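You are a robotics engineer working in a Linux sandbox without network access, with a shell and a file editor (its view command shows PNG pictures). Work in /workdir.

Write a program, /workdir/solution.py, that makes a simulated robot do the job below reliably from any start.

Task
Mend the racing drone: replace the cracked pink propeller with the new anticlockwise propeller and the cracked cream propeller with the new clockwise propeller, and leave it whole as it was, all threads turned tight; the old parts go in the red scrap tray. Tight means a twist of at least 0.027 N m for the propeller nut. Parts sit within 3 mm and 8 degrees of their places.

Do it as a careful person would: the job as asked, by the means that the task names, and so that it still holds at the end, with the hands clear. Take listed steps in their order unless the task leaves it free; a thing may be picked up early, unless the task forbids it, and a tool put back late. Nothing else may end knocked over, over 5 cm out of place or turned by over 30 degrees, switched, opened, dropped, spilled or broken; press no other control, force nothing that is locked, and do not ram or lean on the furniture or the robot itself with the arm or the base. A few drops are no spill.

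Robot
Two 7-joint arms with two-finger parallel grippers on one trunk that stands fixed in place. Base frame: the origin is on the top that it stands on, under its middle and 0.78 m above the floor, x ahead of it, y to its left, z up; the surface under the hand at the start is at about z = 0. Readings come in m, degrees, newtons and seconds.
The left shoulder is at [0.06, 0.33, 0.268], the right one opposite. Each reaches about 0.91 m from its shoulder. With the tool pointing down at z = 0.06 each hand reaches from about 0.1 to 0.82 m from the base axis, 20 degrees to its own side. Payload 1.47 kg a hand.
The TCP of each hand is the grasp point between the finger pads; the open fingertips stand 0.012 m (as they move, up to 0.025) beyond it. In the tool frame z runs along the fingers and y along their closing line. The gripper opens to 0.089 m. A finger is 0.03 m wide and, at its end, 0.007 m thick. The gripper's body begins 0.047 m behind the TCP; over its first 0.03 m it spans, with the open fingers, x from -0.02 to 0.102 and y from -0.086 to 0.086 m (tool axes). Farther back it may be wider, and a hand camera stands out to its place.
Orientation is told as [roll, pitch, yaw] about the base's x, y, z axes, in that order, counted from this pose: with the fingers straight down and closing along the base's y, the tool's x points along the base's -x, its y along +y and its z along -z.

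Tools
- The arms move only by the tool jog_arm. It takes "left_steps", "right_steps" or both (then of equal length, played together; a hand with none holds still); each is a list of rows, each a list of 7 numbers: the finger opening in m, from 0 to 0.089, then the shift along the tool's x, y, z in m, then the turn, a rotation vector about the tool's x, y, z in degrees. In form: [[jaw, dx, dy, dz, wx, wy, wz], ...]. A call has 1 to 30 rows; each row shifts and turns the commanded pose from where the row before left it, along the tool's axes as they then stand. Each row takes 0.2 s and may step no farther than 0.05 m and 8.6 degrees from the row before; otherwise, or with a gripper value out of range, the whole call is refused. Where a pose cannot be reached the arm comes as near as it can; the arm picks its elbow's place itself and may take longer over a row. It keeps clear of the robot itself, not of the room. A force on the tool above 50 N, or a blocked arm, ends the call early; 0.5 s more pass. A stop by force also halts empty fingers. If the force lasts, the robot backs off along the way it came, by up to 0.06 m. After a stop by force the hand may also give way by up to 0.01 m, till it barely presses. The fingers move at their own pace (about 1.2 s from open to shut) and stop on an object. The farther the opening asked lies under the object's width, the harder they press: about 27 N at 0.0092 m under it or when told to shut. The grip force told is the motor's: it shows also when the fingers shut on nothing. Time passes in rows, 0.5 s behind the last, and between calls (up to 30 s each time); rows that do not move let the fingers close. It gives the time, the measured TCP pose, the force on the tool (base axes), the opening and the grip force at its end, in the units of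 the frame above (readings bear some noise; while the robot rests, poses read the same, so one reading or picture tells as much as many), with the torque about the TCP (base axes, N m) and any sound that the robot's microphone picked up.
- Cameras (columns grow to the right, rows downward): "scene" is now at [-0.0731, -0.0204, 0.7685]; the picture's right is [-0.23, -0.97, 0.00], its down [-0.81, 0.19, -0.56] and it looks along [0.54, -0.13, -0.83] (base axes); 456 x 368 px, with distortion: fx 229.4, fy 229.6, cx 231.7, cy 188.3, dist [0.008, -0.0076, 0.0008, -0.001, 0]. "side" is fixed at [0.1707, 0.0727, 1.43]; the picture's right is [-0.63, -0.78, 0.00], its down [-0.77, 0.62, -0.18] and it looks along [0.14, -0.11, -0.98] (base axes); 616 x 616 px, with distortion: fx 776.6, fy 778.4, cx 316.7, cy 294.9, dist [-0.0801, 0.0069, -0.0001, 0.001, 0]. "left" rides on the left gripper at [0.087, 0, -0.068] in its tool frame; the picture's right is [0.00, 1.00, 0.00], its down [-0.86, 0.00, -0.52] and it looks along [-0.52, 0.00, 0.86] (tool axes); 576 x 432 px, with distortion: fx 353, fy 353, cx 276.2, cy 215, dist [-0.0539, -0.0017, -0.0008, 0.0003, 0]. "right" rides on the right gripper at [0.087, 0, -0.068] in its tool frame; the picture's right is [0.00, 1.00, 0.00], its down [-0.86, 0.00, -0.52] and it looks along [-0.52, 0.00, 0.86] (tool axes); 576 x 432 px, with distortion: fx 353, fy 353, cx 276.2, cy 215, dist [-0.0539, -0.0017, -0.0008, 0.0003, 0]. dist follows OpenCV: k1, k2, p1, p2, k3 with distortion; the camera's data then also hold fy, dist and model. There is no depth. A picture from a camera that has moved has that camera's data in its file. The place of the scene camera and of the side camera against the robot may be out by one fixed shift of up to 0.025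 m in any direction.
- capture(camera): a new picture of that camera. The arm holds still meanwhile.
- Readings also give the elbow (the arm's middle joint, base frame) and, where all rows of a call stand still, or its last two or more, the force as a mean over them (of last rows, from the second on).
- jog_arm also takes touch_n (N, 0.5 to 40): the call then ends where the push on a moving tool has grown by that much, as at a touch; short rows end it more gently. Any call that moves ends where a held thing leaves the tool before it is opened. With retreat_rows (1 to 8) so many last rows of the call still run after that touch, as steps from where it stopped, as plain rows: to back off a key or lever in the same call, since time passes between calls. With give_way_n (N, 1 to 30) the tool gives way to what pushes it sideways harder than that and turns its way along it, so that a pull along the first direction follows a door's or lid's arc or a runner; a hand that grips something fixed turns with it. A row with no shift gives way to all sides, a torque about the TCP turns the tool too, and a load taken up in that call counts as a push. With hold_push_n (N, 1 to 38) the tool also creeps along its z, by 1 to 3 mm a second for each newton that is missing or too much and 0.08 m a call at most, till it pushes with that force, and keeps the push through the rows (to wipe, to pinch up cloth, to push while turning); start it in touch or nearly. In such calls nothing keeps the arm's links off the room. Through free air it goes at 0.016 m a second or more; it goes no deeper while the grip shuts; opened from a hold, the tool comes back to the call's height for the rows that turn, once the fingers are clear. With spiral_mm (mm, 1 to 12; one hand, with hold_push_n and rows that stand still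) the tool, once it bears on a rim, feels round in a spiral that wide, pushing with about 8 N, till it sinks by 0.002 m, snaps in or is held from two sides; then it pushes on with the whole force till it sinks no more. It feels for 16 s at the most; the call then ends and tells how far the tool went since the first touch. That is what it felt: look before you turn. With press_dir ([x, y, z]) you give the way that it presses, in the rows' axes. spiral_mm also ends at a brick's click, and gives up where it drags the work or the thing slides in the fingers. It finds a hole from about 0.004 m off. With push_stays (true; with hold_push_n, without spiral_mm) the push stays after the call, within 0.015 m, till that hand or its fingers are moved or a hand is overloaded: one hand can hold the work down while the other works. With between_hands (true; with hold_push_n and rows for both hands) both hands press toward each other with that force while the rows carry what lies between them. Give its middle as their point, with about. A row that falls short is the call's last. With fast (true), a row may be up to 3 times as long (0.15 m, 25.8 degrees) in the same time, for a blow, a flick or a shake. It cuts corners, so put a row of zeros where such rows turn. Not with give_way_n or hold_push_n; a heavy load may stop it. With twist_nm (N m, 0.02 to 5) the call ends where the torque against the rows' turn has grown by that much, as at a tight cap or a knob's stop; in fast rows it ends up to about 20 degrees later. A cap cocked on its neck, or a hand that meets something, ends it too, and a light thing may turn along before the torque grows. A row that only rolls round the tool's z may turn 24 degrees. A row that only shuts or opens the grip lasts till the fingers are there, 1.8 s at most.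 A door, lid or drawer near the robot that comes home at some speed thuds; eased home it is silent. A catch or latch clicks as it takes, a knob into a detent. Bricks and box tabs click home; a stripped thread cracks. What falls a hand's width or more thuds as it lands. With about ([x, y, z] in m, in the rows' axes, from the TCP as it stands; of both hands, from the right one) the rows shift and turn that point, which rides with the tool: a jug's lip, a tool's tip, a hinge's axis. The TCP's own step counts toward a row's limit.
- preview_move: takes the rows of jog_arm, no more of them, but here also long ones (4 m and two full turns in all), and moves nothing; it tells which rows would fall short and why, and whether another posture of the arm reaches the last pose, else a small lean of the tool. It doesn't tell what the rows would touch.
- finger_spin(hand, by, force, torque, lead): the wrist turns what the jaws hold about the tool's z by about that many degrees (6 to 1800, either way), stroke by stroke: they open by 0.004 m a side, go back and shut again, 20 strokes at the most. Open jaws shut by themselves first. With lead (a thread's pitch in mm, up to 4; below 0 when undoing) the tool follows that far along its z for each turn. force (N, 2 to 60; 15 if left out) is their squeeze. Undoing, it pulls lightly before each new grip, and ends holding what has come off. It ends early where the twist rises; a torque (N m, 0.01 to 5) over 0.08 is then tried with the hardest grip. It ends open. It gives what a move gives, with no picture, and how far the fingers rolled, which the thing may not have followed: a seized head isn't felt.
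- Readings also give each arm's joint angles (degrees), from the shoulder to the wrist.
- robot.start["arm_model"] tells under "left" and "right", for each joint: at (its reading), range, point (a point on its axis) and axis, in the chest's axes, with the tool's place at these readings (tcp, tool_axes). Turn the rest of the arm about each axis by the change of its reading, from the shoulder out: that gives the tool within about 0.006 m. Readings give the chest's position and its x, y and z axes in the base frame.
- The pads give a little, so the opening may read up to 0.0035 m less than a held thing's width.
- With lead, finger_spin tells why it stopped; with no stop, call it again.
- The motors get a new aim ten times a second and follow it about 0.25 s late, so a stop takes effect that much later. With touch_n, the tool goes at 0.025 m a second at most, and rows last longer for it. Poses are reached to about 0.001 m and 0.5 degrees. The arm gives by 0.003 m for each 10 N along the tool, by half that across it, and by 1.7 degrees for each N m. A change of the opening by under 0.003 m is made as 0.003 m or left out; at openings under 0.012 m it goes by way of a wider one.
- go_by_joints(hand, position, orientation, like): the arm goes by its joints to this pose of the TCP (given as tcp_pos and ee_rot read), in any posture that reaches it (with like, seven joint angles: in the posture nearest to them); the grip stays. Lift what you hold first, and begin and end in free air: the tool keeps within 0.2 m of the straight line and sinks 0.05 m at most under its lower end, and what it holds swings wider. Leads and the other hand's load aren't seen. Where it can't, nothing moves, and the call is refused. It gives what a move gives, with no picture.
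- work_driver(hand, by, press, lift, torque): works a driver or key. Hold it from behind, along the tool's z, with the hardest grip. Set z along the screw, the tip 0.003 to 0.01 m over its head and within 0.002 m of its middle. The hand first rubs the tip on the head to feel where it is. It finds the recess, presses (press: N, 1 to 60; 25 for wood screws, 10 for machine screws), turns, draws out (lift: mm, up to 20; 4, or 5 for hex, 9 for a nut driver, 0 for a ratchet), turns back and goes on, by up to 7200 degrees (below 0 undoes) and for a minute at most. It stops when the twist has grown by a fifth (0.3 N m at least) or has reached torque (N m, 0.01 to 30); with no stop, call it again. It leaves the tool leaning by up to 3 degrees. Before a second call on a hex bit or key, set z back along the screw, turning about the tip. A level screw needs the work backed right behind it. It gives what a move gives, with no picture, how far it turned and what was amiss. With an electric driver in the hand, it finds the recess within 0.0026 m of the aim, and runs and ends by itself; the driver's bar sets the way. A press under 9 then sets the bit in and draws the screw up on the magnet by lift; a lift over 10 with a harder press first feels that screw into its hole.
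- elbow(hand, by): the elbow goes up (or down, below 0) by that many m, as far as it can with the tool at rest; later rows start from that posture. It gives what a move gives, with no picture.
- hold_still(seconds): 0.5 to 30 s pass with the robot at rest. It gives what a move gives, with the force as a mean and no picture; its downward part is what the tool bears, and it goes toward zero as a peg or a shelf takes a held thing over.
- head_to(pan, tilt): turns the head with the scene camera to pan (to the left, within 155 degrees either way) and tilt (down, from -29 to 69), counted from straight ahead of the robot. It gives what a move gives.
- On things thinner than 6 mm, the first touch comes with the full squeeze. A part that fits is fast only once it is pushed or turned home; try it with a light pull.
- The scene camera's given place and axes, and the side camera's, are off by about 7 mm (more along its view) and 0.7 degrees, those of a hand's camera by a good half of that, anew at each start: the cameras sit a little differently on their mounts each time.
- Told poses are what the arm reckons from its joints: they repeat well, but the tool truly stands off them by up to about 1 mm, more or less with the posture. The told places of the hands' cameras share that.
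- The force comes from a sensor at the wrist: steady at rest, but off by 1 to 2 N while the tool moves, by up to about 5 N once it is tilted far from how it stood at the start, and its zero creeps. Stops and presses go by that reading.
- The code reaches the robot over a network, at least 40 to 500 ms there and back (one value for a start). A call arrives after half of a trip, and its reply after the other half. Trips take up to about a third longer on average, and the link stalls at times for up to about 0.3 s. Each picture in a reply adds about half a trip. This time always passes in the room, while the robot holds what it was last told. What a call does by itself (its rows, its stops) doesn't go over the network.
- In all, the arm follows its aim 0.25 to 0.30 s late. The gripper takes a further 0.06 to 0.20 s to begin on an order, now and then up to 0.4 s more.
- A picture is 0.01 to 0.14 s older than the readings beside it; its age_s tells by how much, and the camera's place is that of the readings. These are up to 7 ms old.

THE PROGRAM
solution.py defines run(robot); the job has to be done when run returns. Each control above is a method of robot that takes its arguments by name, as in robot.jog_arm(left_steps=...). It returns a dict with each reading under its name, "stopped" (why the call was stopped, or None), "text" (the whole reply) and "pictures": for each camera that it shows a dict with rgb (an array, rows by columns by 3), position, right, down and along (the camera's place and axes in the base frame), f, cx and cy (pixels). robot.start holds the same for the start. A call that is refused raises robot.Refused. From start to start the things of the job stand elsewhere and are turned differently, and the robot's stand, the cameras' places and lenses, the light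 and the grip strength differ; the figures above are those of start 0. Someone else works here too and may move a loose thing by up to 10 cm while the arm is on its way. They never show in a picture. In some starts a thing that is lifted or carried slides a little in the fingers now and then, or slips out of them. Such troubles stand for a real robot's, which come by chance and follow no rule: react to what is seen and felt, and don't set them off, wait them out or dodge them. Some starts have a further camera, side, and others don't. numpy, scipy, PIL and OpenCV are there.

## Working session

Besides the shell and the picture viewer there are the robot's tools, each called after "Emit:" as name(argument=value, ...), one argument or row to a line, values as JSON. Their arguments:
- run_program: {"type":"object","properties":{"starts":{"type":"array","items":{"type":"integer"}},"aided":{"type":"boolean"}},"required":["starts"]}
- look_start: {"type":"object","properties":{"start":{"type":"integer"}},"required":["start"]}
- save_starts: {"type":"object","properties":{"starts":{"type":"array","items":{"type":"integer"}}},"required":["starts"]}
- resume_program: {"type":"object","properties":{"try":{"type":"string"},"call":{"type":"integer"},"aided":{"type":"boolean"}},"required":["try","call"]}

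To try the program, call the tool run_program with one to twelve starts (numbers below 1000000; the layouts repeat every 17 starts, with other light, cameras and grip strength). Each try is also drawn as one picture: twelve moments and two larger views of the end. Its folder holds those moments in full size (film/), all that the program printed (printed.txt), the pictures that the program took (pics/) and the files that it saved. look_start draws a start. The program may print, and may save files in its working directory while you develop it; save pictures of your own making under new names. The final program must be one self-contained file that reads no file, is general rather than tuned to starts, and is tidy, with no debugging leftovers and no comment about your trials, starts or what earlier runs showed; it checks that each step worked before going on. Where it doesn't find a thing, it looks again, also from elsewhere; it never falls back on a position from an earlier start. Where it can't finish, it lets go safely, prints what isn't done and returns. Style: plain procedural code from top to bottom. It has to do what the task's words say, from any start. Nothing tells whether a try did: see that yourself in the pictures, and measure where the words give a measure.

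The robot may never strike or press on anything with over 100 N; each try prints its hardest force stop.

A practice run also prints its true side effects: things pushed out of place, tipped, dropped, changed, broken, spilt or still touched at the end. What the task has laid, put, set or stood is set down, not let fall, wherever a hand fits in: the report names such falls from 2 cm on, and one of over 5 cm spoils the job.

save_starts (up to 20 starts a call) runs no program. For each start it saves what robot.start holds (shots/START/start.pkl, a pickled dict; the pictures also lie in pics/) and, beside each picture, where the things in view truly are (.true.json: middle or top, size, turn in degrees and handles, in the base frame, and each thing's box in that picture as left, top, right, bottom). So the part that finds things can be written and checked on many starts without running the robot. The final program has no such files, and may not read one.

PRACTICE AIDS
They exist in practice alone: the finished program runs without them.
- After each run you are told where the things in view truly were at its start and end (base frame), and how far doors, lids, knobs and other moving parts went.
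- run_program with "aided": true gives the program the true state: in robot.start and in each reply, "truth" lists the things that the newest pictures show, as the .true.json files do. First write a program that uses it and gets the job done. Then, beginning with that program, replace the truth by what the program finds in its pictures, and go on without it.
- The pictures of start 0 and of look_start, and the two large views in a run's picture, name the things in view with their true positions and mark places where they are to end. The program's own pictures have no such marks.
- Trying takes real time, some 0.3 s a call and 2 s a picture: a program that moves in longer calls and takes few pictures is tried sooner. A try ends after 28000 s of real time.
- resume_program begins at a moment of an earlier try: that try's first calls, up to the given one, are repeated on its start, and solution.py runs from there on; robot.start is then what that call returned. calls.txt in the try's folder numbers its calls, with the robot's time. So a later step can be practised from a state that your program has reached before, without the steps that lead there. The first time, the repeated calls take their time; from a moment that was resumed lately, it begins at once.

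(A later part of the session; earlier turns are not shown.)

```bash
cd /workdir && cat dev/r/c_see.py dev/r/d_find.py
```

```text
# ---------------------------------------------------------------- pictures

def placed(picture, offset):
    """The picture with its camera shifted and turned by offset (m and radians, camera axes)."""
    axes = np.column_stack([picture['right'], picture['down'], picture['along']])
    return dict(picture, eye=picture['position'] + axes @ offset[:3],
                axes=axes @ Rotation.from_rotvec(offset[3:]).as_matrix())


def pixels(picture, points):
    seen = (np.asarray(points) - picture['eye']) @ picture['axes']
    depth = np.maximum(seen[..., 2], 1e-3)
    x, y = seen[..., 0] / depth, seen[..., 1] / depth
    k1, k2, p1, p2, k3 = picture['dist']
    r = np.minimum(x * x + y * y, 2.5)
    bend = 1 + r * (k1 + r * (k2 + r * k3))
    u = x * bend + 2 * p1 * x * y + p2 * (r + 2 * x * x)
    v = y * bend + 2 * p2 * x * y + p1 * (r + 2 * y * y)
    return np.stack([picture['f'] * u + picture['cx'], picture['fy'] * v + picture['cy']], -1)


def colours(picture, points):
    """The picture's colours at a grid of points; black outside the picture."""
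    where = pixels(picture, points).astype(np.float32)
    return cv2.remap(picture['rgb'], where[..., 0], where[..., 1], cv2.INTER_LINEAR).astype(np.float32)


def square(half, pitch):
    """A level grid of points round the origin, indexed by x and y."""
    line = np.arange(-round(half / pitch), round(half / pitch) + 1) * pitch
    return np.stack(np.meshgrid(line, line, [0.0], indexing='ij'), -1)[:, :, 0]


def blur(image, sigma):
    return cv2.GaussianBlur(image, (0, 0), sigma)


def summit(score, points):
    """The point of the highest score, refined between the grid's points."""
    i, j = np.unravel_index(np.argmax(score[1:-1, 1:-1]), np.subtract(score.shape, 2))
    point = points[i + 1, j + 1].copy()
    for (a, b, c), step in ((score[i:i + 3, j + 1], points[1, 0]), (score[i + 1, j:j + 3], points[0, 1])):
        point += (step - points[0, 0]) * np.clip((a - c) / min(2 * (a - 2 * b + c), -1e-9), -1, 1)
    return point


def find_wheel(picture, guess, reach):
    """The middle of a motor's twelve-spoked top, and how well it matches."""
    pitch, size = 0.0003, 50
    points = at(guess, WHEEL) + square(reach + size * pitch, pitch)
    grey = np.log(blur(colours(picture, points).min(-1), 1) + 12)
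    grey -= blur(grey, 4)
    grey /= np.sqrt(blur(grey ** 2, 8) + 0.03)
    x, y, _ = np.moveaxis(square(size * pitch, pitch), -1, 0)
    radius, angle = np.hypot(x, y), np.degrees(np.arctan2(y, x))
    view = picture['eye'] - at(guess, WHEEL)
    shows = np.min([np.hypot(x + height * view[0] / view[2], y + height * view[1] / view[2])
                    for height in (0.0, 0.005, 0.01)], 0) > 0.007      # past the hub and the nut
    best = -1
    for turn in range(0, 30, 3):
        spokes = np.abs(radius * np.radians(wrap(angle - turn, 30))) < 0.0007
        shape = blur(((spokes | (radius > 0.0122)) & (radius < 0.0134)).astype(np.float32), 1.5)
        shape = (shape - blur(shape, 4)) * shows
        best = np.maximum(best, cv2.matchTemplate(grey, shape.astype(np.float32), cv2.TM_CCORR_NORMED))
    return summit(best, points[size:-size, size:-size]), float(best.max())


def shifted(image, shift):
    """The image read at a place that lies off by shift (in grid steps along x and y)."""
    matrix = np.float32([[1, 0, -shift[1]], [0, 1, -shift[0]]])
    return cv2.warpAffine(image, matrix, image.shape[1::-1], borderMode=cv2.BORDER_REPLICATE)


def tint(image, kind):
    """Cues in which a blade outdoes its surroundings, and where its colour is likely."""
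    red, green, blue = np.moveaxis(np.log(image + 15), -1, 0)
    if kind == 'pink':
        pink = np.clip(np.minimum(red - green, 2.5 * (blue - green) + 0.1), 0, 0.3)
        return np.dstack([pink / 0.12, np.clip(blue - green, -0.1, 0.2) / 0.1]), np.clip((red - green) / 0.1, 0, 1)
    yellow = np.minimum(red, green) - blue
    likely = np.minimum(np.minimum(yellow + 0.35, 0.7 - yellow), np.minimum(0.35 - red + green, green - 4.0))
    return np.dstack([yellow / 0.07, red / 0.3, green / 0.4]), np.clip(likely / 0.15, 0, 1)


def find_stars(picture, kind, guess, reach, least=0.5, ruled_out=()):
    """Middle, blade direction and score of each three-bladed star at the height of guess, best first."""
    pitch = 0.001 if reach < 0.04 else 0.002
    size = round(0.07 / pitch)
    points = guess + square(reach + 0.071, pitch)
    cues, likely = (blur(layer, 0.0018 / pitch) for layer in tint(blur(colours(picture, points), 0.6), kind))
    maps = []
    for angle in range(0, 360, 3):
        aside = 0.010 * unit(angle + 90) / pitch
        ridge = (cues - np.maximum(shifted(cues, aside), shifted(cues, -aside))).max(-1)
        ridge = np.tanh(np.minimum(ridge, ridge * likely))
        maps.append(sum(shifted(ridge, r * unit(angle) / pitch)[size:-size, size:-size]
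                        for r in np.linspace(0.014, 0.062, 9)) / 9)
    blades = np.array([np.roll(maps, -(angle // 3), 0) for angle in BLADES[kind]])
    score = 0.8 * blades.mean(0) + 0.2 * blades.min(0)
    points, stars = points[size:-size, size:-size], []
    for place in ruled_out:
        score[:, np.linalg.norm((points - place)[..., :2], axis=-1) < 0.04] = 0
    while score.max() > least:
        best = int(np.argmax(score.max((1, 2))))
        a, b, c = (score[(best + k) % 120].max() for k in (-1, 0, 1))
        blade = 3 * best + 3 * (a - c) / min(2 * (a - 2 * b + c), -1e-9) + np.mean(BLADES[kind]) - 122.5
        stars.append((summit(score[best], points), float(blade), float(b)))
        score[:, np.linalg.norm(points - stars[-1][0], axis=-1) < 0.08] = 0
    return stars


def cracks(picture, hub, blade):
    """How strongly dark lines cross a propeller's blades."""
    depths = []
    for angle in (blade, blade + 120, blade + 240):
        strip = (hub + np.linspace(0.02, 0.058, 77)[:, None, None] * unit(angle + 2.5)
                 + np.linspace(-0.003, 0.003, 7)[:, None] * unit(angle + 90))
        light = np.log(colours(picture, strip).sum(-1) + 45)
        depths.append(np.mean(cv2.morphologyEx(light, cv2.MORPH_BLACKHAT, np.ones((11, 1))) ** 2) ** 0.5)
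    return float(np.median(depths))


def find_patch(picture, colour, guess, reach):
    """Middle, turn and sides of the outline of the largest blue or red thing at the height of guess."""
    pitch = 0.002
    points = guess + square(reach, pitch)
    red, green, blue = np.moveaxis(blur(colours(picture, points), 1) + 5, -1, 0)
    if colour == 'blue':
        mask = (blue > 1.7 * red) & (green > 1.3 * red) & (blue > 70)
    else:
        mask = (red > 1.6 * green) & (red > 1.6 * blue) & (green < 1.4 * blue) & (red > 40)
    mask = cv2.morphologyEx(mask.astype(np.uint8), cv2.MORPH_CLOSE, np.ones((5, 5)))
    mask = cv2.morphologyEx(mask, cv2.MORPH_OPEN, np.ones((5, 5)))
    mask = cv2.morphologyEx(mask, cv2.MORPH_CLOSE, np.ones((15, 15)))
    outlines = cv2.findContours(mask, cv2.RETR_EXTERNAL, cv2.CHAIN_APPROX_NONE)[0]
    if not outlines:
        return guess, 0.0, np.zeros(2)
    (j, i), sides, turn = cv2.minAreaRect(max(outlines, key=cv2.contourArea))
    return points[0, 0] + pitch * np.array([i, j, 0]), -turn, pitch * np.sort(sides)


def find_hub(picture, guess, reach):
    """The middle of a hub's top, by its bore, its rim and its foot, and how well they match."""
    pitch, size = 0.0002, 70
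    points = guess + square(reach + size * pitch, pitch)
    along_x, along_y = np.gradient(blur(np.log(colours(picture, points) + 15), 1.5), axis=(0, 1))
    strength = ((along_x ** 2 + along_y ** 2).sum(-1, keepdims=True) + 0.0004) ** 0.8
    edges = np.dstack([(along_x ** 2 - along_y ** 2).sum(-1), 2 * (along_x * along_y).sum(-1)]) / strength
    view = picture['eye'] - guess
    foot = at(view, 0.0) * HUB_H / view[2]
    shape = 0
    for middle, radius in ((0 * foot, HUB_R[0]), (0 * foot, HUB_R[1]), (foot, HUB_R[1])):
        spoke = square(size * pitch, pitch) - middle
        ring = np.exp(-((np.linalg.norm(spoke, axis=-1) - radius) / 0.0003) ** 2) * (spoke @ middle >= 0)
        angle = 2 * np.arctan2(spoke[..., 1], spoke[..., 0])
        shape = shape + np.dstack([ring * np.cos(angle), ring * np.sin(angle)])
    score = cv2.matchTemplate(edges.astype(np.float32), shape.astype(np.float32), cv2.TM_CCORR) / 900
    return summit(score, points[size:-size, size:-size]), float(score.max())


def nut_shape(view, axis, pitch, size):
    """The outline that a nut with this axis has on the level of its middle, seen along view."""
    across = np.cross(axis, unit(direction(axis) + 90))
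    angle = np.linspace(0, 2 * np.pi, 24)[:, None]
    ring = np.cos(angle) * across + np.sin(angle) * np.cross(axis, across)
    shape = np.zeros((2 * size + 1, 2 * size + 1), np.uint8)
    for part in NUT_PARTS:
        points = np.vstack([radius * ring + height * axis for radius, height in part])
        flat = (points - points[:, 2:] * view / view[2])[:, 1::-1] / pitch + size
        cv2.fillConvexPoly(shape, cv2.convexHull(np.int32(16 * flat)), 255, cv2.LINE_AA, 4)
    return shape.astype(np.float32) / 255


def find_nut(pictures, guess, reach, ruled_out=()):
    """Middle, axis (toward its top) and score of a nut on the blue mat, by its outline in all pictures."""
    pitch, band, turns = (0.0003, 15, 36) if reach < 0.03 else (0.0008, 11, 4)
    size, guess = round(0.015 / pitch), at(guess, FLAT)
    points = guess + square(reach + size * pitch, pitch)
    masks = []
    for picture in pictures:
        red, green, blue = np.moveaxis(colours(picture, points), -1, 0)
        masks.append(np.clip(2.6 - 5 * blur(blue - red, 0.7) / max(np.percentile(blue - red, 70), 20), 0, 1))
    points, best = points[size:-size, size:-size], (guess, up(1), -1.0)
    for axis in [up(1), up(-1)] + [unit(360 * k / turns) for k in range(turns)]:
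        score = -sum(np.linalg.norm(points - place, axis=-1) < 0.012 for place in ruled_out)
        for picture, mask in zip(pictures, masks):
            shape = nut_shape(picture['eye'] - guess, axis, pitch, size)
            kernel = (2 * shape - cv2.dilate(shape, np.ones((band, band)))) / shape.sum()
            score = score + cv2.matchTemplate(mask, kernel, cv2.TM_CCORR) / len(pictures)
        if score.max() > best[2]:
            best = (summit(score, points), axis, float(score.max()))
    return best


# ---------------------------------------------------------------- finding things

def look(camera='right'):
    picture = now['robot'].capture(camera=camera)['pictures'][camera]
    return placed(picture, now['mount'] if camera == 'right' else np.zeros(6))


def level(above):
    """A height counted from the end of the motors' shafts."""
    return now['shaft'] + above


def along_drone(aft, across, height=0.0):
    return aft * unit(now['aft']) + across * unit(now['aft'] + 90) + up(height)


def beside_drone(aft, across):
    """A place counted from midway between the two motors; across is positive toward the far side."""
    return (now['pink'] + now['cream']) / 2 + along_drone(aft, across)


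def off_drone(point):
    """How far the point lies from the drone's middle."""
    return gap(point, beside_drone(0, TRACK / 2))


def parking():
    """The free place on the mat where a nut waits."""
    return beside_drone(0.004, -0.065)


def off_shelf(point):
    """The nearest place where the raised arm stays in front of the shelf."""
    return np.array([min(point[0], now['pink'][0]), point[1], point[2]])


def withdraw():
    """Rises over the drone."""
    if here()[2] < level(0.07):
        move(at(here(), max(here()[2], level(0.045))), step=0.02)
        move(at(off_shelf(here()), level(0.08)), step=0.02)


def overhead(point, height):
    """A picture from straight above the point."""
    withdraw()
    axes = facing(bearing(point), 31)
    swing(at(point, height) - axes @ LENS, axes)
    return look()


def find_mat():
    for pan in (None, -15, 15, -40):
        if pan is not None:
            order('head_to', pan=pan, tilt=56)
        middle, _, sides = find_patch(look('scene'), 'blue', np.array([0.4, -0.1, MAT]), 0.55)
        if sides[0] > 0.2:
            return middle
    raise Setback('the repair mat is not to be seen')


def find_drone(around, cracked=False):
    """Finds the motors on the drone's left by the propellers: pink at the tail, cream at the nose."""
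    for shift in ((-0.04, 0.02, 0), (-0.06, -0.06, 0), (-0.06, 0.10, 0), (-0.12, 0.02, 0), (0.02, 0.02, 0)):
        picture = overhead(around + shift, 0.34)
        stars = {kind: find_stars(picture, kind, at(around + shift, SEAT), 0.22) for kind in ROOM}
        for pair in ((pink, cream) for pink in stars['pink'] for cream in stars['cream']):
            (pink, _, _), (cream, _, _) = pair
            if abs(gap(pink, cream) - WHEELBASE) > 0.012:
                continue
            across = TRACK * unit(direction(pink - cream) + 90)
            for side in (1, -1):
                if not any(gap(hub + side * across, star[0]) < 0.015
                           for kind, hub in (('pink', pink), ('cream', cream)) for star in stars[kind]):
                    continue
                if not cracked or side == 1 and all(cracks(picture, *star[:2]) > 0.032 for star in pair):
                    now['pink'], now['cream'] = (at(hub - (side < 0) * across, 0.0) for hub in (pink, cream))
                    now['aft'] = direction(pink - cream)
                    return
    raise Setback('the drone is not to be seen with its cracked propellers toward the right arm')


def calibrate():
    """Finds how the hand camera really sits, from one motor seen from all round."""
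    grip(0.03)
    pictures = []
    for turn, shaft in ((135, (0.02, 0, 0.17)), (135, (0, 0, 0.05)), (45, (0, 0, 0.05)), (-45, (0, 0, 0.05)),
                        (-135, (0, 0, 0.05)), (-90, (0.05, 0.06, 0.08)), (-90, (0.05, -0.06, 0.08)),
                        (-90, (0.07, 0, 0.15))):
        axes = facing(bearing(now['cream']) + turn)
        swing(at(now['cream'], SHAFT) - axes @ shaft, axes)
        pictures.append(look())
        if find_wheel(pictures[-1], now['cream'], 0.025)[1] < 0.22:
            raise Setback('the motor is no longer where it was')

    def misses(unknown):
        motor = at(unknown[6:], WHEEL)
        views = [placed(picture, unknown[:6]) for picture in pictures]
        errors = [(pixels(view, motor) - spot) * np.linalg.norm(motor - view['eye']) / view['f']
                  for view, spot in zip(views, spots)]
        return np.r_[np.ravel(errors) / 0.0004, unknown[:3] / 0.005, unknown[3:6] / 0.008]

    unknown = np.r_[np.zeros(6), now['cream'][:2]]
    for reach in (0.018, 0.003):
        views = [placed(picture, unknown[:6]) for picture in pictures]
        spots = [pixels(view, find_wheel(view, unknown[6:], reach)[0]) for view in views]
        unknown = least_squares(misses, unknown, loss='soft_l1', x_scale=0.001).x
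    if np.sum(np.abs(misses(unknown)[:-6]) > 3) > 2:
        raise Setback('the views of the motor do not agree')
    now['mount'], now['cream'] = unknown[:6], at(unknown[6:], 0.0)


def see_motor(kind, picture, reach=0.015, least=0.26):
    """Updates the motor's place; tells whether it is in the picture."""
    place, score = find_wheel(picture, now[kind], reach)
    if score > least:
        now[kind] = at(place, 0.0)
    return score > least


def see_blade(kind, picture):
    """Where a blade on the motor points; None if it carries no propeller."""
    stars = find_stars(picture, kind, at(now[kind], SEAT), 0.008)
    return stars[0][1] if stars else None


def work_heading(kind):
    """The middle of the wrist's strokes, in which the hand camera keeps off the drone."""
    return bearing(now[kind]) - 95


def visit(kind):
    """Hovers over the motor, updates its place and tells where a blade points."""
    for turn in (0, 30, -30, 0):
        axes, expected = facing(work_heading(kind) + turn), now[kind]
        if gap(here(), expected) > 0.02:
            withdraw()
            swing(at(expected, level(0.08)), axes)
            glide(at(expected, level(0.043)), axes, jaw=0.03, step=0.005, touch_n=3)
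        else:
            move(at(expected, level(0.043)), axes, jaw=0.03, step=0.01)
        picture = look()
        if not see_motor(kind, picture):
            find_drone(beside_drone(0.03, TRACK / 2))
        elif gap(now[kind], expected) < 0.01:
            return see_blade(kind, picture)
    raise Setback('the %s motor is not to be seen' % kind)


def find_tray():
    for place in ((0.0, -0.22), (0.04, -0.36), (-0.06, -0.10), (0.0, 0.42)):
        guess = at(beside_drone(*place), RIM)
        middle, _, sides = find_patch(overhead(guess, 0.34), 'red', guess, 0.3)
        if sides[0] > 0.07:
            now['tray'] = middle
            return
    raise Setback('the red scrap tray is not to be seen')


def in_tray(point):
    return gap(point, now['tray']) < 0.055


def loose_stars(picture, kind, around, reach, least):
    """The propellers of this colour, but for those on the other motors."""
    mounted = [now[other] + along_drone(0, across) for other in ROOM for across in (0, TRACK)
               if other != kind or across]
    return find_stars(picture, kind, at(around, PEG), reach, least, mounted)


def find_loose(kind, places, wanted):
    """A loose propeller at a wanted place: its middle, a blade and the eye that saw it."""
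    for place in places:
        picture = overhead(off_shelf(place), 0.36)
        for hub, blade, _ in loose_stars(picture, kind, picture['eye'], 0.22, 0.5):
            if wanted(hub):
                return hub, blade, picture['eye']
    raise Setback('the loose %s propeller is not to be seen' % kind)


def see_dropped(kind, hub):
    """The middle of a propeller at any height, and the directions of its blades, the freest first."""
    sights = []
    for turn in (110, -110, 180, 60, -60):
        picture = overhead(off_shelf(hub) + 0.065 * unit(bearing(hub) + turn), 0.3)
        stars = loose_stars(picture, kind, hub, 0.06, 0.4)
        sights += [picture['eye'], stars[0][0]] if stars else []
        if len(sights) == 4:
            break
    else:
        raise Setback('the loose %s propeller is no longer where it was' % kind)
    hub = crossing(*sights)

    def clutter(blade):
        spot = hub + 0.045 * unit(blade)
        seen = np.vstack([colours(picture, spot + side * unit(blade + 90) + square(0.008, 0.002))
                          for side in (-0.02, 0.02)])
        return np.mean(seen[..., 0] > np.maximum(0.7 * seen[..., 2], 90)) + 15 * max(0.2 - off_drone(spot), 0)

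    return hub, sorted(stars[0][1] + np.array([0, 120, 240]), key=clutter)


def round_about(place):
    return [place + along_drone(*shift) for shift in ((0, 0), (-0.04, 0.10), (-0.04, -0.10), (0.04, 0.20), (0, -0.20))]


def see_nut():
    """Middle and axis of the loose nut; searches the mat if it is not where it was left."""
    guess, ruled_out = now['loose nut'], []
    for shift in ((0, 0), (0.04, -0.04), (-0.04, 0.03), (0.04, 0.05), (-0.03, -0.05), (0, 0.10), (0, 0)):
        withdraw()
        swing(at(guess, level(0.08)), facing(bearing(guess) + 45))
        pictures = []
        for turn in (45, -45, -135):
            axes = facing(bearing(guess) + turn)
            if glide(at(guess, level(0.03)) - 0.01 * axes[:, 0], axes, jaw=0.03, step=0.005, touch_n=4):
                break
            pictures.append(look())
        else:
            middle, axis, score = find_nut(pictures, guess, 0.012)
            if score > 0.6:
                now['loose nut'] = at(middle, 0.0)
                return middle, axis
        place = now['loose nut'] + along_drone(*shift)
        guess = find_nut([overhead(place, 0.24)], place, 0.15, ruled_out)[0]
        ruled_out.append(guess)
    raise Setback('the nut is not to be seen')
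```

```bash
cd /workdir && cat dev/r/e_task.py
```

```text
# ---------------------------------------------------------------- the left hand as a post

def stow_left():
    point, axes = np.array([0.2, 0.55, 0.25]), facing(-30)
    if not go_by_joints('left', point, axes):
        glide(pose('left')[0] + (0, 0.12, 0.03), hand='left')
        if not go_by_joints('left', point, axes):
            raise Setback('the left arm finds no way aside')


def block(kind):
    """Stands the left fingers between two blades."""
    room = ROOM[kind]
    for turn in (0, -14, -24):
        axes = facing(now['aft'] + room['hand'][0] + turn, *room['hand'][1:])
        point = at(now[kind] + 0.056 * unit(now['aft'] + room['post']), level(-0.018)) - 0.025 * axes[:, 2]
        for shift in ((0, 0, 0), (-0.02, 0.08, -0.02), (-0.04, -0.02, -0.02), (-0.04, 0.03, -0.02), (0, 0.12, -0.01)):
            wait = point + along_drone(*np.add(room['wait'], shift))
            if go_by_joints('left', wait, axes, room['like']):
                now['way back'] = [point - 0.02 * axes[:, 2] + up(0.04), wait]
                if not (glide(now['way back'][0], axes, 'left', jaw=0.0)
                        or glide(point, axes, 'left', step=0.005, touch_n=4)
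                        or np.linalg.norm(pose('left')[0] - point) > 0.005):
                    return
                unblock()
                break
    raise Setback('the left hand does not get between the blades')


def unblock():
    if now['way back']:
        for point in now['way back']:
            glide(point, hand='left', step=0.02)
        now['way back'] = []
        stow_left()


def turn_rotor(kind, wanted):
    """Turns the motor by its nut or shaft till a blade points as wanted; tells whether it has a nut."""
    blade = visit(kind)
    if blade is None:
        raise Setback('the %s motor carries no propeller' % kind)
    error = wrap(wanted - blade, 120)
    move(at(now[kind], level(0.04)), facing(work_heading(kind) - error / 2), jaw=0.024)
    if touch(at(now[kind], level(0.0187)), force=4, step=0.004) and here()[2] > level(0.021):
        raise Setback('the fingers do not get down to the %s nut' % kind)
    width = grip(0.001)
    jog(twist(0.001, -error, 8, 0))
    grip(0.024)
    blade = visit(kind)
    if width < 0.004 or blade is None or abs(wrap(wanted - blade, 120)) > 25:
        raise Setback('the %s propeller does not turn with its motor' % kind)
    return width > 0.007


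# ---------------------------------------------------------------- nuts

def twist(jaw, angle, pace, pitch=PITCH):
    """Rows that turn clockwise by angle and follow the thread."""
    count = max(1, int(np.ceil(abs(angle) / pace)))
    return [row(jaw, (0, 0, pitch * angle / 360 / count), (0, 0, angle / count))] * count


def regrip(jaw, point, heading):
    """Rows that let go of the nut, turn back and take it again."""
    origin, axes = aim()
    turn = wrap(heading_of(pose()[1]) - heading)
    count = int(abs(turn) // 24.001) + 1
    return ([row(NUT_OPEN), row(NUT_OPEN, axes.T @ (point - origin))]
            + [row(NUT_OPEN, turn=(0, 0, np.clip(turn / count, -24, 24)))] * count
            + [row(NUT_OPEN, turn=(0, 0, 0.1)), row(jaw)])


def check_nut():
    if not 0.007 < reading('width') < 0.0105:
        raise Setback('there is no nut between the fingers')


def feel_top(kind):
    """The height of what stands highest on the motor, by a touch with the shut fingers."""
    move(at(now[kind], level(0.034)), jaw=0.0)
    grip(0.0)
    felt = touch(at(now[kind], level(0.019)))
    height = here()[2] - TIPS
    move(at(now[kind], level(0.034)))
    if not felt:
        raise Setback('the %s shaft is not to be felt' % kind)
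    return height


def put_nut_down(point, axes):
    """Lowers the nut till it touches the mat, the TCP then being near point, and lets go."""
    move(at(point, level(0.038)), axes, step=0.02)
    move(point + up(0.008), axes, step=0.015)
    touch(point - up(0.004), axes)
    now['load'], now['loose nut'] = None, parking()
    grip(0.024)
    move(at(here(), level(0.03)), step=0.015)


def park_nut():
    move(at(here(), level(0.038)), step=0.004)
    put_nut_down(at(parking(), MAT + 0.027), facing(bearing(parking()) - 65))


def remove_nut(kind):
    if now['attempt'] == 0:
        now['loose nut'] = parking()
        visit(kind)
        now['aft'] = direction(now['pink'] - now['cream'])
        now['shaft'] = float(np.clip(feel_top(kind), SHAFT - 0.0015, SHAFT + 0.0015))
    if not turn_rotor(kind, now['aft'] + ROOM[kind]['post'] + 60):
        return
    block(kind)
    for stroke in range(32):
        grasp = at(now[kind], level(0.0187 + min(0.0002 * stroke, 0.001)))
        jaw, pace = (0.0, 8) if stroke < 2 or stroke > 20 else (NUT_SHUT, 24)
        if stroke == 0:
            move(grasp, step=0.005)
        jog(regrip(jaw, grasp, work_heading(kind) - 60) + twist(jaw, -120, pace))
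        check_nut()
        if stroke >= 18:
            rest = push_felt()
            glide(here() + up(0.0025), step=0.001)
            if rest - push_felt() < 1.0:
                now['load'] = 'nut'
                park_nut()
                unblock()
                return
            glide(grasp, step=0.001)
    raise Setback('the %s nut does not come off' % kind)


def pick_nut(middle, axes, aside=0.0):
    """Takes the nut off the mat, that far aside from the middle of the fingers."""
    point = at(middle, MAT + 0.0255) + aside * axes[:, 0]
    move(at(point, level(0.03)), axes, jaw=0.02)
    touch(point + up(0.006), axes, force=3, step=0.005) or touch(point, axes)
    if here()[2] > point[2] + 0.003:
        raise Setback('the fingers do not get down to the loose nut')
    grip(NUT_SHUT)
    check_nut()
    now['load'], height = 'nut', here()[2]
    move(at(here(), level(0.038)), step=0.01)
    return height


def fetch_nut():
    """Picks up the nut upright, after righting it if need be; tells its foot's depth under the TCP."""
    tipped = False
    for _ in range(7):
        middle, axis = see_nut()
        for kind in ROOM:
            if gap(middle, now[kind]) < 0.08:
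                turn_rotor(kind, direction(middle - now[kind]) + 60)
                withdraw()
                swing(at(middle, level(0.08)), facing(bearing(middle) - 65))
        free, tipping = bearing(middle) - 65, bearing(parking()) + 85
        if axis[2] > 0.5:
            return pick_nut(middle, facing(free)) - MAT
        # Held at the fingers' corner and tipped by 60 degrees, it falls over by a quarter turn.
        top = free if axis[2] < -0.5 else direction(axis)
        if tipped and abs(wrap(top - tipping)) > 135:
            top += 180
        backward = abs(wrap(top - free)) > 97
        held = np.array([-0.0115, 0, pick_nut(middle, facing(top + 180 * backward), 0.0115) - FLAT])
        axes = facing(bearing(parking()) - 162) if backward else facing(tipping, 60)
        move(at(parking(), level(0.038)), facing(heading_of(axes)), step=0.02)
        put_nut_down(at(parking(), FLAT + 0.001) - axes @ held, axes)
        move(at(parking(), level(0.05)), facing(heading_of(axes)))
        tipped = axis[2] < -0.5
    raise Setback('the nut does not stand upright')


def start_nut(kind):
    """Sets the nut on the shaft and gives it a first turn."""
    foot = fetch_nut()
    axes = facing(work_heading(kind) + 60)
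    move(at(now[kind], level(0.038)), axes, step=0.02)
    if not see_motor(kind, look()):
        raise Setback('the %s motor is no longer where it was' % kind)
    block(kind)
    for shift in (0.0, 0.0, 0.003, -0.003):
        place = now[kind] + shift * axes[:, 0]
        move(at(place, level(foot + 0.005)), axes, step=0.004)
        touch(at(place, level(foot - 0.009)), axes)
        if here()[2] > level(foot - 0.0025):
            feel_round(0.0018)
        if level(foot - 0.007) < here()[2] < level(foot - 0.0025):
            now['load'] = None
            jog(twist(NUT_SHUT, 120, 24))
            now[kind] = at(here(), 0.0)
            see_motor(kind, look(), 0.004, 0.18)
            return
    raise Setback('the nut does not go on the %s shaft' % kind)


def fit_nut(kind):
    if turn_rotor(kind, now['aft'] + ROOM[kind]['post'] + 60):
        free_strokes = 0
        block(kind)
        move(at(now[kind], level(0.0205)), step=0.005)
    else:
        free_strokes = 14
        start_nut(kind)
    resisted = 0
    for stroke in range(30):
        grasp = at(now[kind], level(max(0.0187, 0.0205 - 0.0003 * stroke)))
        if stroke < free_strokes:
            jog(regrip(NUT_SHUT, grasp, work_heading(kind) + 60) + twist(NUT_SHUT, 120, 24))
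        else:
            jog(regrip(0.0, grasp, work_heading(kind) + 60))
            resisted = resisted + 1 if jog(twist(0.0, 120, 4), twist_nm=0.035) else 0
        check_nut()
        if resisted == 2:
            break
    grip(0.024)
    move(at(now[kind], level(0.043)), step=0.01)
    unblock()
    if resisted < 2:
        raise Setback('the %s nut does not get tight' % kind)
    if visit(kind) is None or feel_top(kind) > level(0.0015):
        raise Setback('the %s nut is not down on its propeller' % kind)


# ---------------------------------------------------------------- propellers

def prop_grip(hub, blade, tilt=0.0, deep=0.007):
    """The pose in which one finger meets the tip of this blade, and the other the two other blades."""
    axes = facing(blade + 90, tilt)
    return hub + 0.025 * unit(blade) - deep * axes[:, 2], axes


def take_prop(hub, point, axes):
    now['loose propeller'], now['lies fair'] = hub, False
    move(point + up(0.025), axes, jaw=OPEN)
    if touch(point, axes, force=2, step=0.002):
        touch(point, axes, force=3)
    if here()[2] > point[2] + 0.005 or not 0.076 < grip(PROP_SHUT) < 0.085:
        raise Setback('the fingers do not get hold of the propeller')
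    now['load'], now['hub'] = 'propeller', np.array([0, -0.0243, (hub - here()) @ axes[:, 2]])


def pinch_prop(kind, hub):
    """Picks up a propeller that lies anyhow, by a blade; it may then hang on edge."""
    hub, blades = see_dropped(kind, hub)
    blade, now['misses'] = blades[(0, 1, 0, 2)[now['misses'] % 4]], now['misses'] + 1
    axes = facing(blade if abs(wrap(blade - bearing(hub))) < 160 else blade + 180)
    point = at(hub + 0.045 * unit(blade), max(hub[2] - 0.02, 0) + TIPS - 0.001)
    swing(at(off_shelf(point), max(level(0.08), point[2] + 0.05)), axes)
    move(at(point, max(level(0.045), point[2] + 0.04)), axes, jaw=0.028, step=0.005, touch_n=4)
    free = push_felt()
    if touch(point, axes, force=3, step=0.003):
        move(here() + up(0.001))
    if not 0.0005 < grip(0.0) < 0.017:
        raise Setback('the fingers do not get hold of the propeller')
    now['load'], now['hub'], low = 'propeller', axes.T @ (hub - here()), here()[2]
    move(here() + up(0.008), step=0.002)
    if off_drone(hub) < 0.22 and off_drone(point) > off_drone(hub):
        touch(here() + 0.04 * unit(blade) + up(0.005), force=5, step=0.003)
    while here()[2] < low + 0.045:
        move(here() + up(0.012), step=0.003)
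        if push_felt() < free - 2:
            now['load'] = None
            glide(at(here(), low + 0.008), step=0.003, touch_n=3)
            raise Setback('the fingers have caught something else with the propeller')
    withdraw()
    move(at(off_shelf(here()), level(0.125)), step=0.02)
    now['misses'] = 0


def put_prop_down(place, axes):
    move(at(place, level(0.023)), axes, step=0.025)
    touch(at(place, level(-0.008)), axes, force=3, step=0.005) or touch(at(place, MAT + 0.012), axes)
    now['load'], now['loose propeller'] = None, at(place, 0.0)
    grip(OPEN)
    move(at(place, level(0.08)))


def lay_prop_flat():
    axes = facing(now['aft'] - 90)
    place = beside_drone(0.065, -0.135) - axes @ now['hub']
    withdraw()
    move(at(place, max(here()[2], level(0.08))), axes, step=0.025)
    put_prop_down(place, axes)
    now['lies fair'] = True


def reaching(hub, blade):
    """The grip of a propeller with the least lean that the arm can reach, and that lean."""
    for tilt in range(0, 41, 2):
        point, axes = prop_grip(hub, blade, tilt)
        if np.linalg.norm(point + up(0.03) - 0.24 * axes[:, 2] - SHOULDER['right']) < 0.722:
            return point, axes, tilt
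    raise Setback('the propeller is out of reach')


def pick_prop(kind, hub, blade, eye):
    """Picks up a level propeller that was seen from eye; tells the lean of the hand."""
    blade = bearing(hub) - 90 + wrap(blade - bearing(hub) + 90, 120)
    point, axes, _ = reaching(hub, blade)
    swing(point + up(0.10) - 0.03 * unit(bearing(hub)), axes)
    glide(point + up(0.045), axes, jaw=OPEN, step=0.005, touch_n=3)
    picture = look()
    stars = find_stars(picture, kind, hub, 0.03)
    if not stars:
        raise Setback('the %s propeller is no longer where it was' % kind)
    raised = now['loose propeller'] is None and crossing(eye, hub, picture['eye'], stars[0][0])[2] > PEG - 0.009
    height, sight = PEG if raised else FLAT, stars[0][0] - picture['eye']
    hub = picture['eye'] + sight * (height - picture['eye'][2]) / sight[2]
    top, score = find_hub(picture, hub + up(0.0025), 0.007)
    hub = at(top, height) if score > 0.13 else hub
    point, axes, tilt = reaching(hub, blade + wrap(stars[0][1] - blade, 120))
    take_prop(hub, at(point, max(point[2], MAT + 0.019)), axes)
    move(here() + up(0.025), step=0.003)
    withdraw()
    return tilt


def pull_prop(kind, blade):
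    """Pulls the propeller off its shaft."""
    wanted = now['aft'] + ROOM[kind]['blade']
    if abs(wrap(blade - wanted, 120)) > 35:
        turn_rotor(kind, wanted)
    point, axes = prop_grip(at(now[kind], level(-0.012)), wanted, deep=0.01)
    move(at(parking(), level(0.06)))
    swing(at(parking(), level(0.06)), axes)
    move(at(point, level(0.045)), axes, jaw=OPEN)
    picture = look()
    blade = see_blade(kind, picture) if see_motor(kind, picture) else None
    if blade is None:
        raise Setback('the %s propeller is no longer where it was' % kind)
    seat = at(now[kind], level(-0.012))
    take_prop(seat, *prop_grip(seat, wanted + wrap(blade - wanted, 120), deep=0.01))
    move(*prop_grip(seat, wanted, deep=0.01), step=0.002)
    move(at(here(), level(0.023)), step=0.002)
    move(here() + along_drone(-0.03, -0.07), step=0.02)


def scrap_prop(kind):
    find_tray()
    blade = visit(kind)
    if blade is not None:
        pull_prop(kind, blade)
    else:
        last = parking() if now['loose propeller'] is None else now['loose propeller']
        hub = find_loose(kind, round_about(last), lambda hub: gap(hub, last) < 0.25)[0]
        if in_tray(hub):
            return
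        pinch_prop(kind, hub)
    height = here()[2]
    for _ in range(4):
        move(at(now['tray'], height), facing(0), step=0.025)
        middle, turn, sides = find_patch(look(), 'red', now['tray'], 0.2)
        centred, now['tray'] = gap(middle, now['tray']) < 0.012, middle
        if centred and abs(sides - TRAY_SIDE).max() < 0.015:
            break
    else:
        raise Setback('the red scrap tray is no longer where it was')
    axes = facing(wrap(turn, 90))
    put_prop_down(now['tray'] - 0.6 * now['hub'][0] * axes[:, 0], axes)
    if not any(in_tray(star[0]) for star in find_stars(look(), kind, at(now['tray'], FLAT + 0.005), 0.05, 0.55)):
        raise Setback('the cracked %s propeller is not in the tray' % kind)


def thread_prop(kind, tilt):
    """Brings the held propeller over the shaft and lowers it on."""
    point, axes = prop_grip(at(now[kind], level(0.014)), now['aft'] + ROOM[kind]['blade'], tilt, now['hub'][2])
    side = beside_drone(-0.01, -0.08)
    move(at(side, level(0.08)), axes, step=0.025)
    move(at(side, point[2]), axes, step=0.005, touch_n=4)
    move(point + along_drone(0, -0.025), axes, step=0.005, touch_n=4)
    move(point, axes, step=0.005, touch_n=4)
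    hub = axes @ now['hub']     # from the TCP
    for _ in range(5):
        picture = look()
        if not see_motor(kind, picture):
            raise Setback('the %s motor is no longer where it was' % kind)
        top, score = find_hub(picture, here() + hub + up(0.0025), 0.008)
        if score > 0.13:
            hub = at(top - here(), hub[2])
        move(at(here(), level(0.012) - hub[2]), axes, step=0.003)
        move(at(now[kind], level(0.012)) - hub, axes, step=0.003)
        touch(at(now[kind], level(-0.012)) - hub, axes)
        if here()[2] + hub[2] > level(-0.004):
            landed = here()[2]
            feel_round(0.002)
            if here()[2] > max(landed - 0.004, level(-0.004) - hub[2]):
                hub[2] = level(0.004) - here()[2]       # it rests on the shaft's end
                continue
        touch(here() - up(0.012), axes, force=3)
        now['load'], now['loose propeller'] = None, now[kind]
        grip(OPEN)
        move(here() + up(0.03), step=0.01)
        return
    raise Setback('the new %s propeller does not go on its shaft' % kind)


def fit_prop(kind):
    if visit(kind) is None:
        now['snapped'] = False
        places = [beside_drone(*place) for place in ((0.07, 0.43), (0.0, 0.52), (0.04, 0.30), (-0.08, 0.40))]
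        if now['loose propeller'] is not None:
            places = round_about(now['loose propeller']) + places
        found = find_loose(kind, places, lambda hub: gap(hub, now['tray']) > TRAY_SIDE / 2)
        if not now['lies fair']:
            pinch_prop(kind, found[0])
            lay_prop_flat()
            found = find_loose(kind, round_about(here()), lambda hub: gap(hub, now['loose propeller']) < 0.12)
        thread_prop(kind, pick_prop(kind, *found))
        if visit(kind) is None:
            raise Setback('the new %s propeller is not on its motor' % kind)
    for force in (14, 22, 30):
        move(at(now[kind], level(0.035)), jaw=0.0105)
        grip(0.0105)
        touch(at(now[kind], level(0.008)), force=force)
        grip(0.03)
        blade = visit(kind)
        if now['snapped']:
            break
    turn_rotor(kind, (blade or 0.0) + 50)       # only a propeller that is home follows its motor


# ---------------------------------------------------------------- the job

def survey(_):
    grip(0.0)
    find_drone(find_mat(), cracked=True)
    calibrate()


def let_go():
    """Sets down what is held and takes both hands out of the drone."""
    try:
        if now['load'] == 'nut':
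            park_nut()
        elif now['load']:
            lay_prop_flat()
    except Setback:
        now['load'] = None
    grip(OPEN if now['right jaw'] > 0.05 else 0.024)
    glide(at(here(), max(here()[2], level(0.045))), step=0.01)
    unblock()


def run(robot):
    now.clear()
    now.update({'robot': robot, 'reply': robot.start, 'mount': np.zeros(6), 'shaft': SHAFT,
                'load': None, 'snapped': False, 'way back': []})
    for hand in SHOULDER:
        now[hand + ' aim'], now[hand + ' jaw'] = pose(hand), min(OPEN, float(reading('width', hand)))
    steps = [('finding the drone', survey, None)]
    for kind in ROOM:
        steps += [('taking off the %s nut' % kind, remove_nut, kind),
                  ('scrapping the cracked %s propeller' % kind, scrap_prop, kind),
                  ('fitting the new %s propeller' % kind, fit_prop, kind),
                  ('tightening the %s nut' % kind, fit_nut, kind)]
    try:
        stow_left()
        while steps:
            name, step, kind = steps[0]
            now['loose propeller'], now['lies fair'], now['misses'] = None, True, 0
            for now['attempt'] in range(9):
                try:
                    step(kind)
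                    break
                except (Setback, robot.Refused) as setback:
                    print('While %s: %s.' % (name, setback))
                    let_go()
            else:
                raise Setback('nine attempts have failed')
            steps.pop(0)
        withdraw()
        move(at(parking(), level(0.12)))
        print('Both propellers are replaced and their nuts are tight.')
    except (Setback, robot.Refused) as trouble:
        print('Stopped: %s. Not done: %s.' % (trouble, '; '.join(step[0] for step in steps) or 'moving clear'))
```

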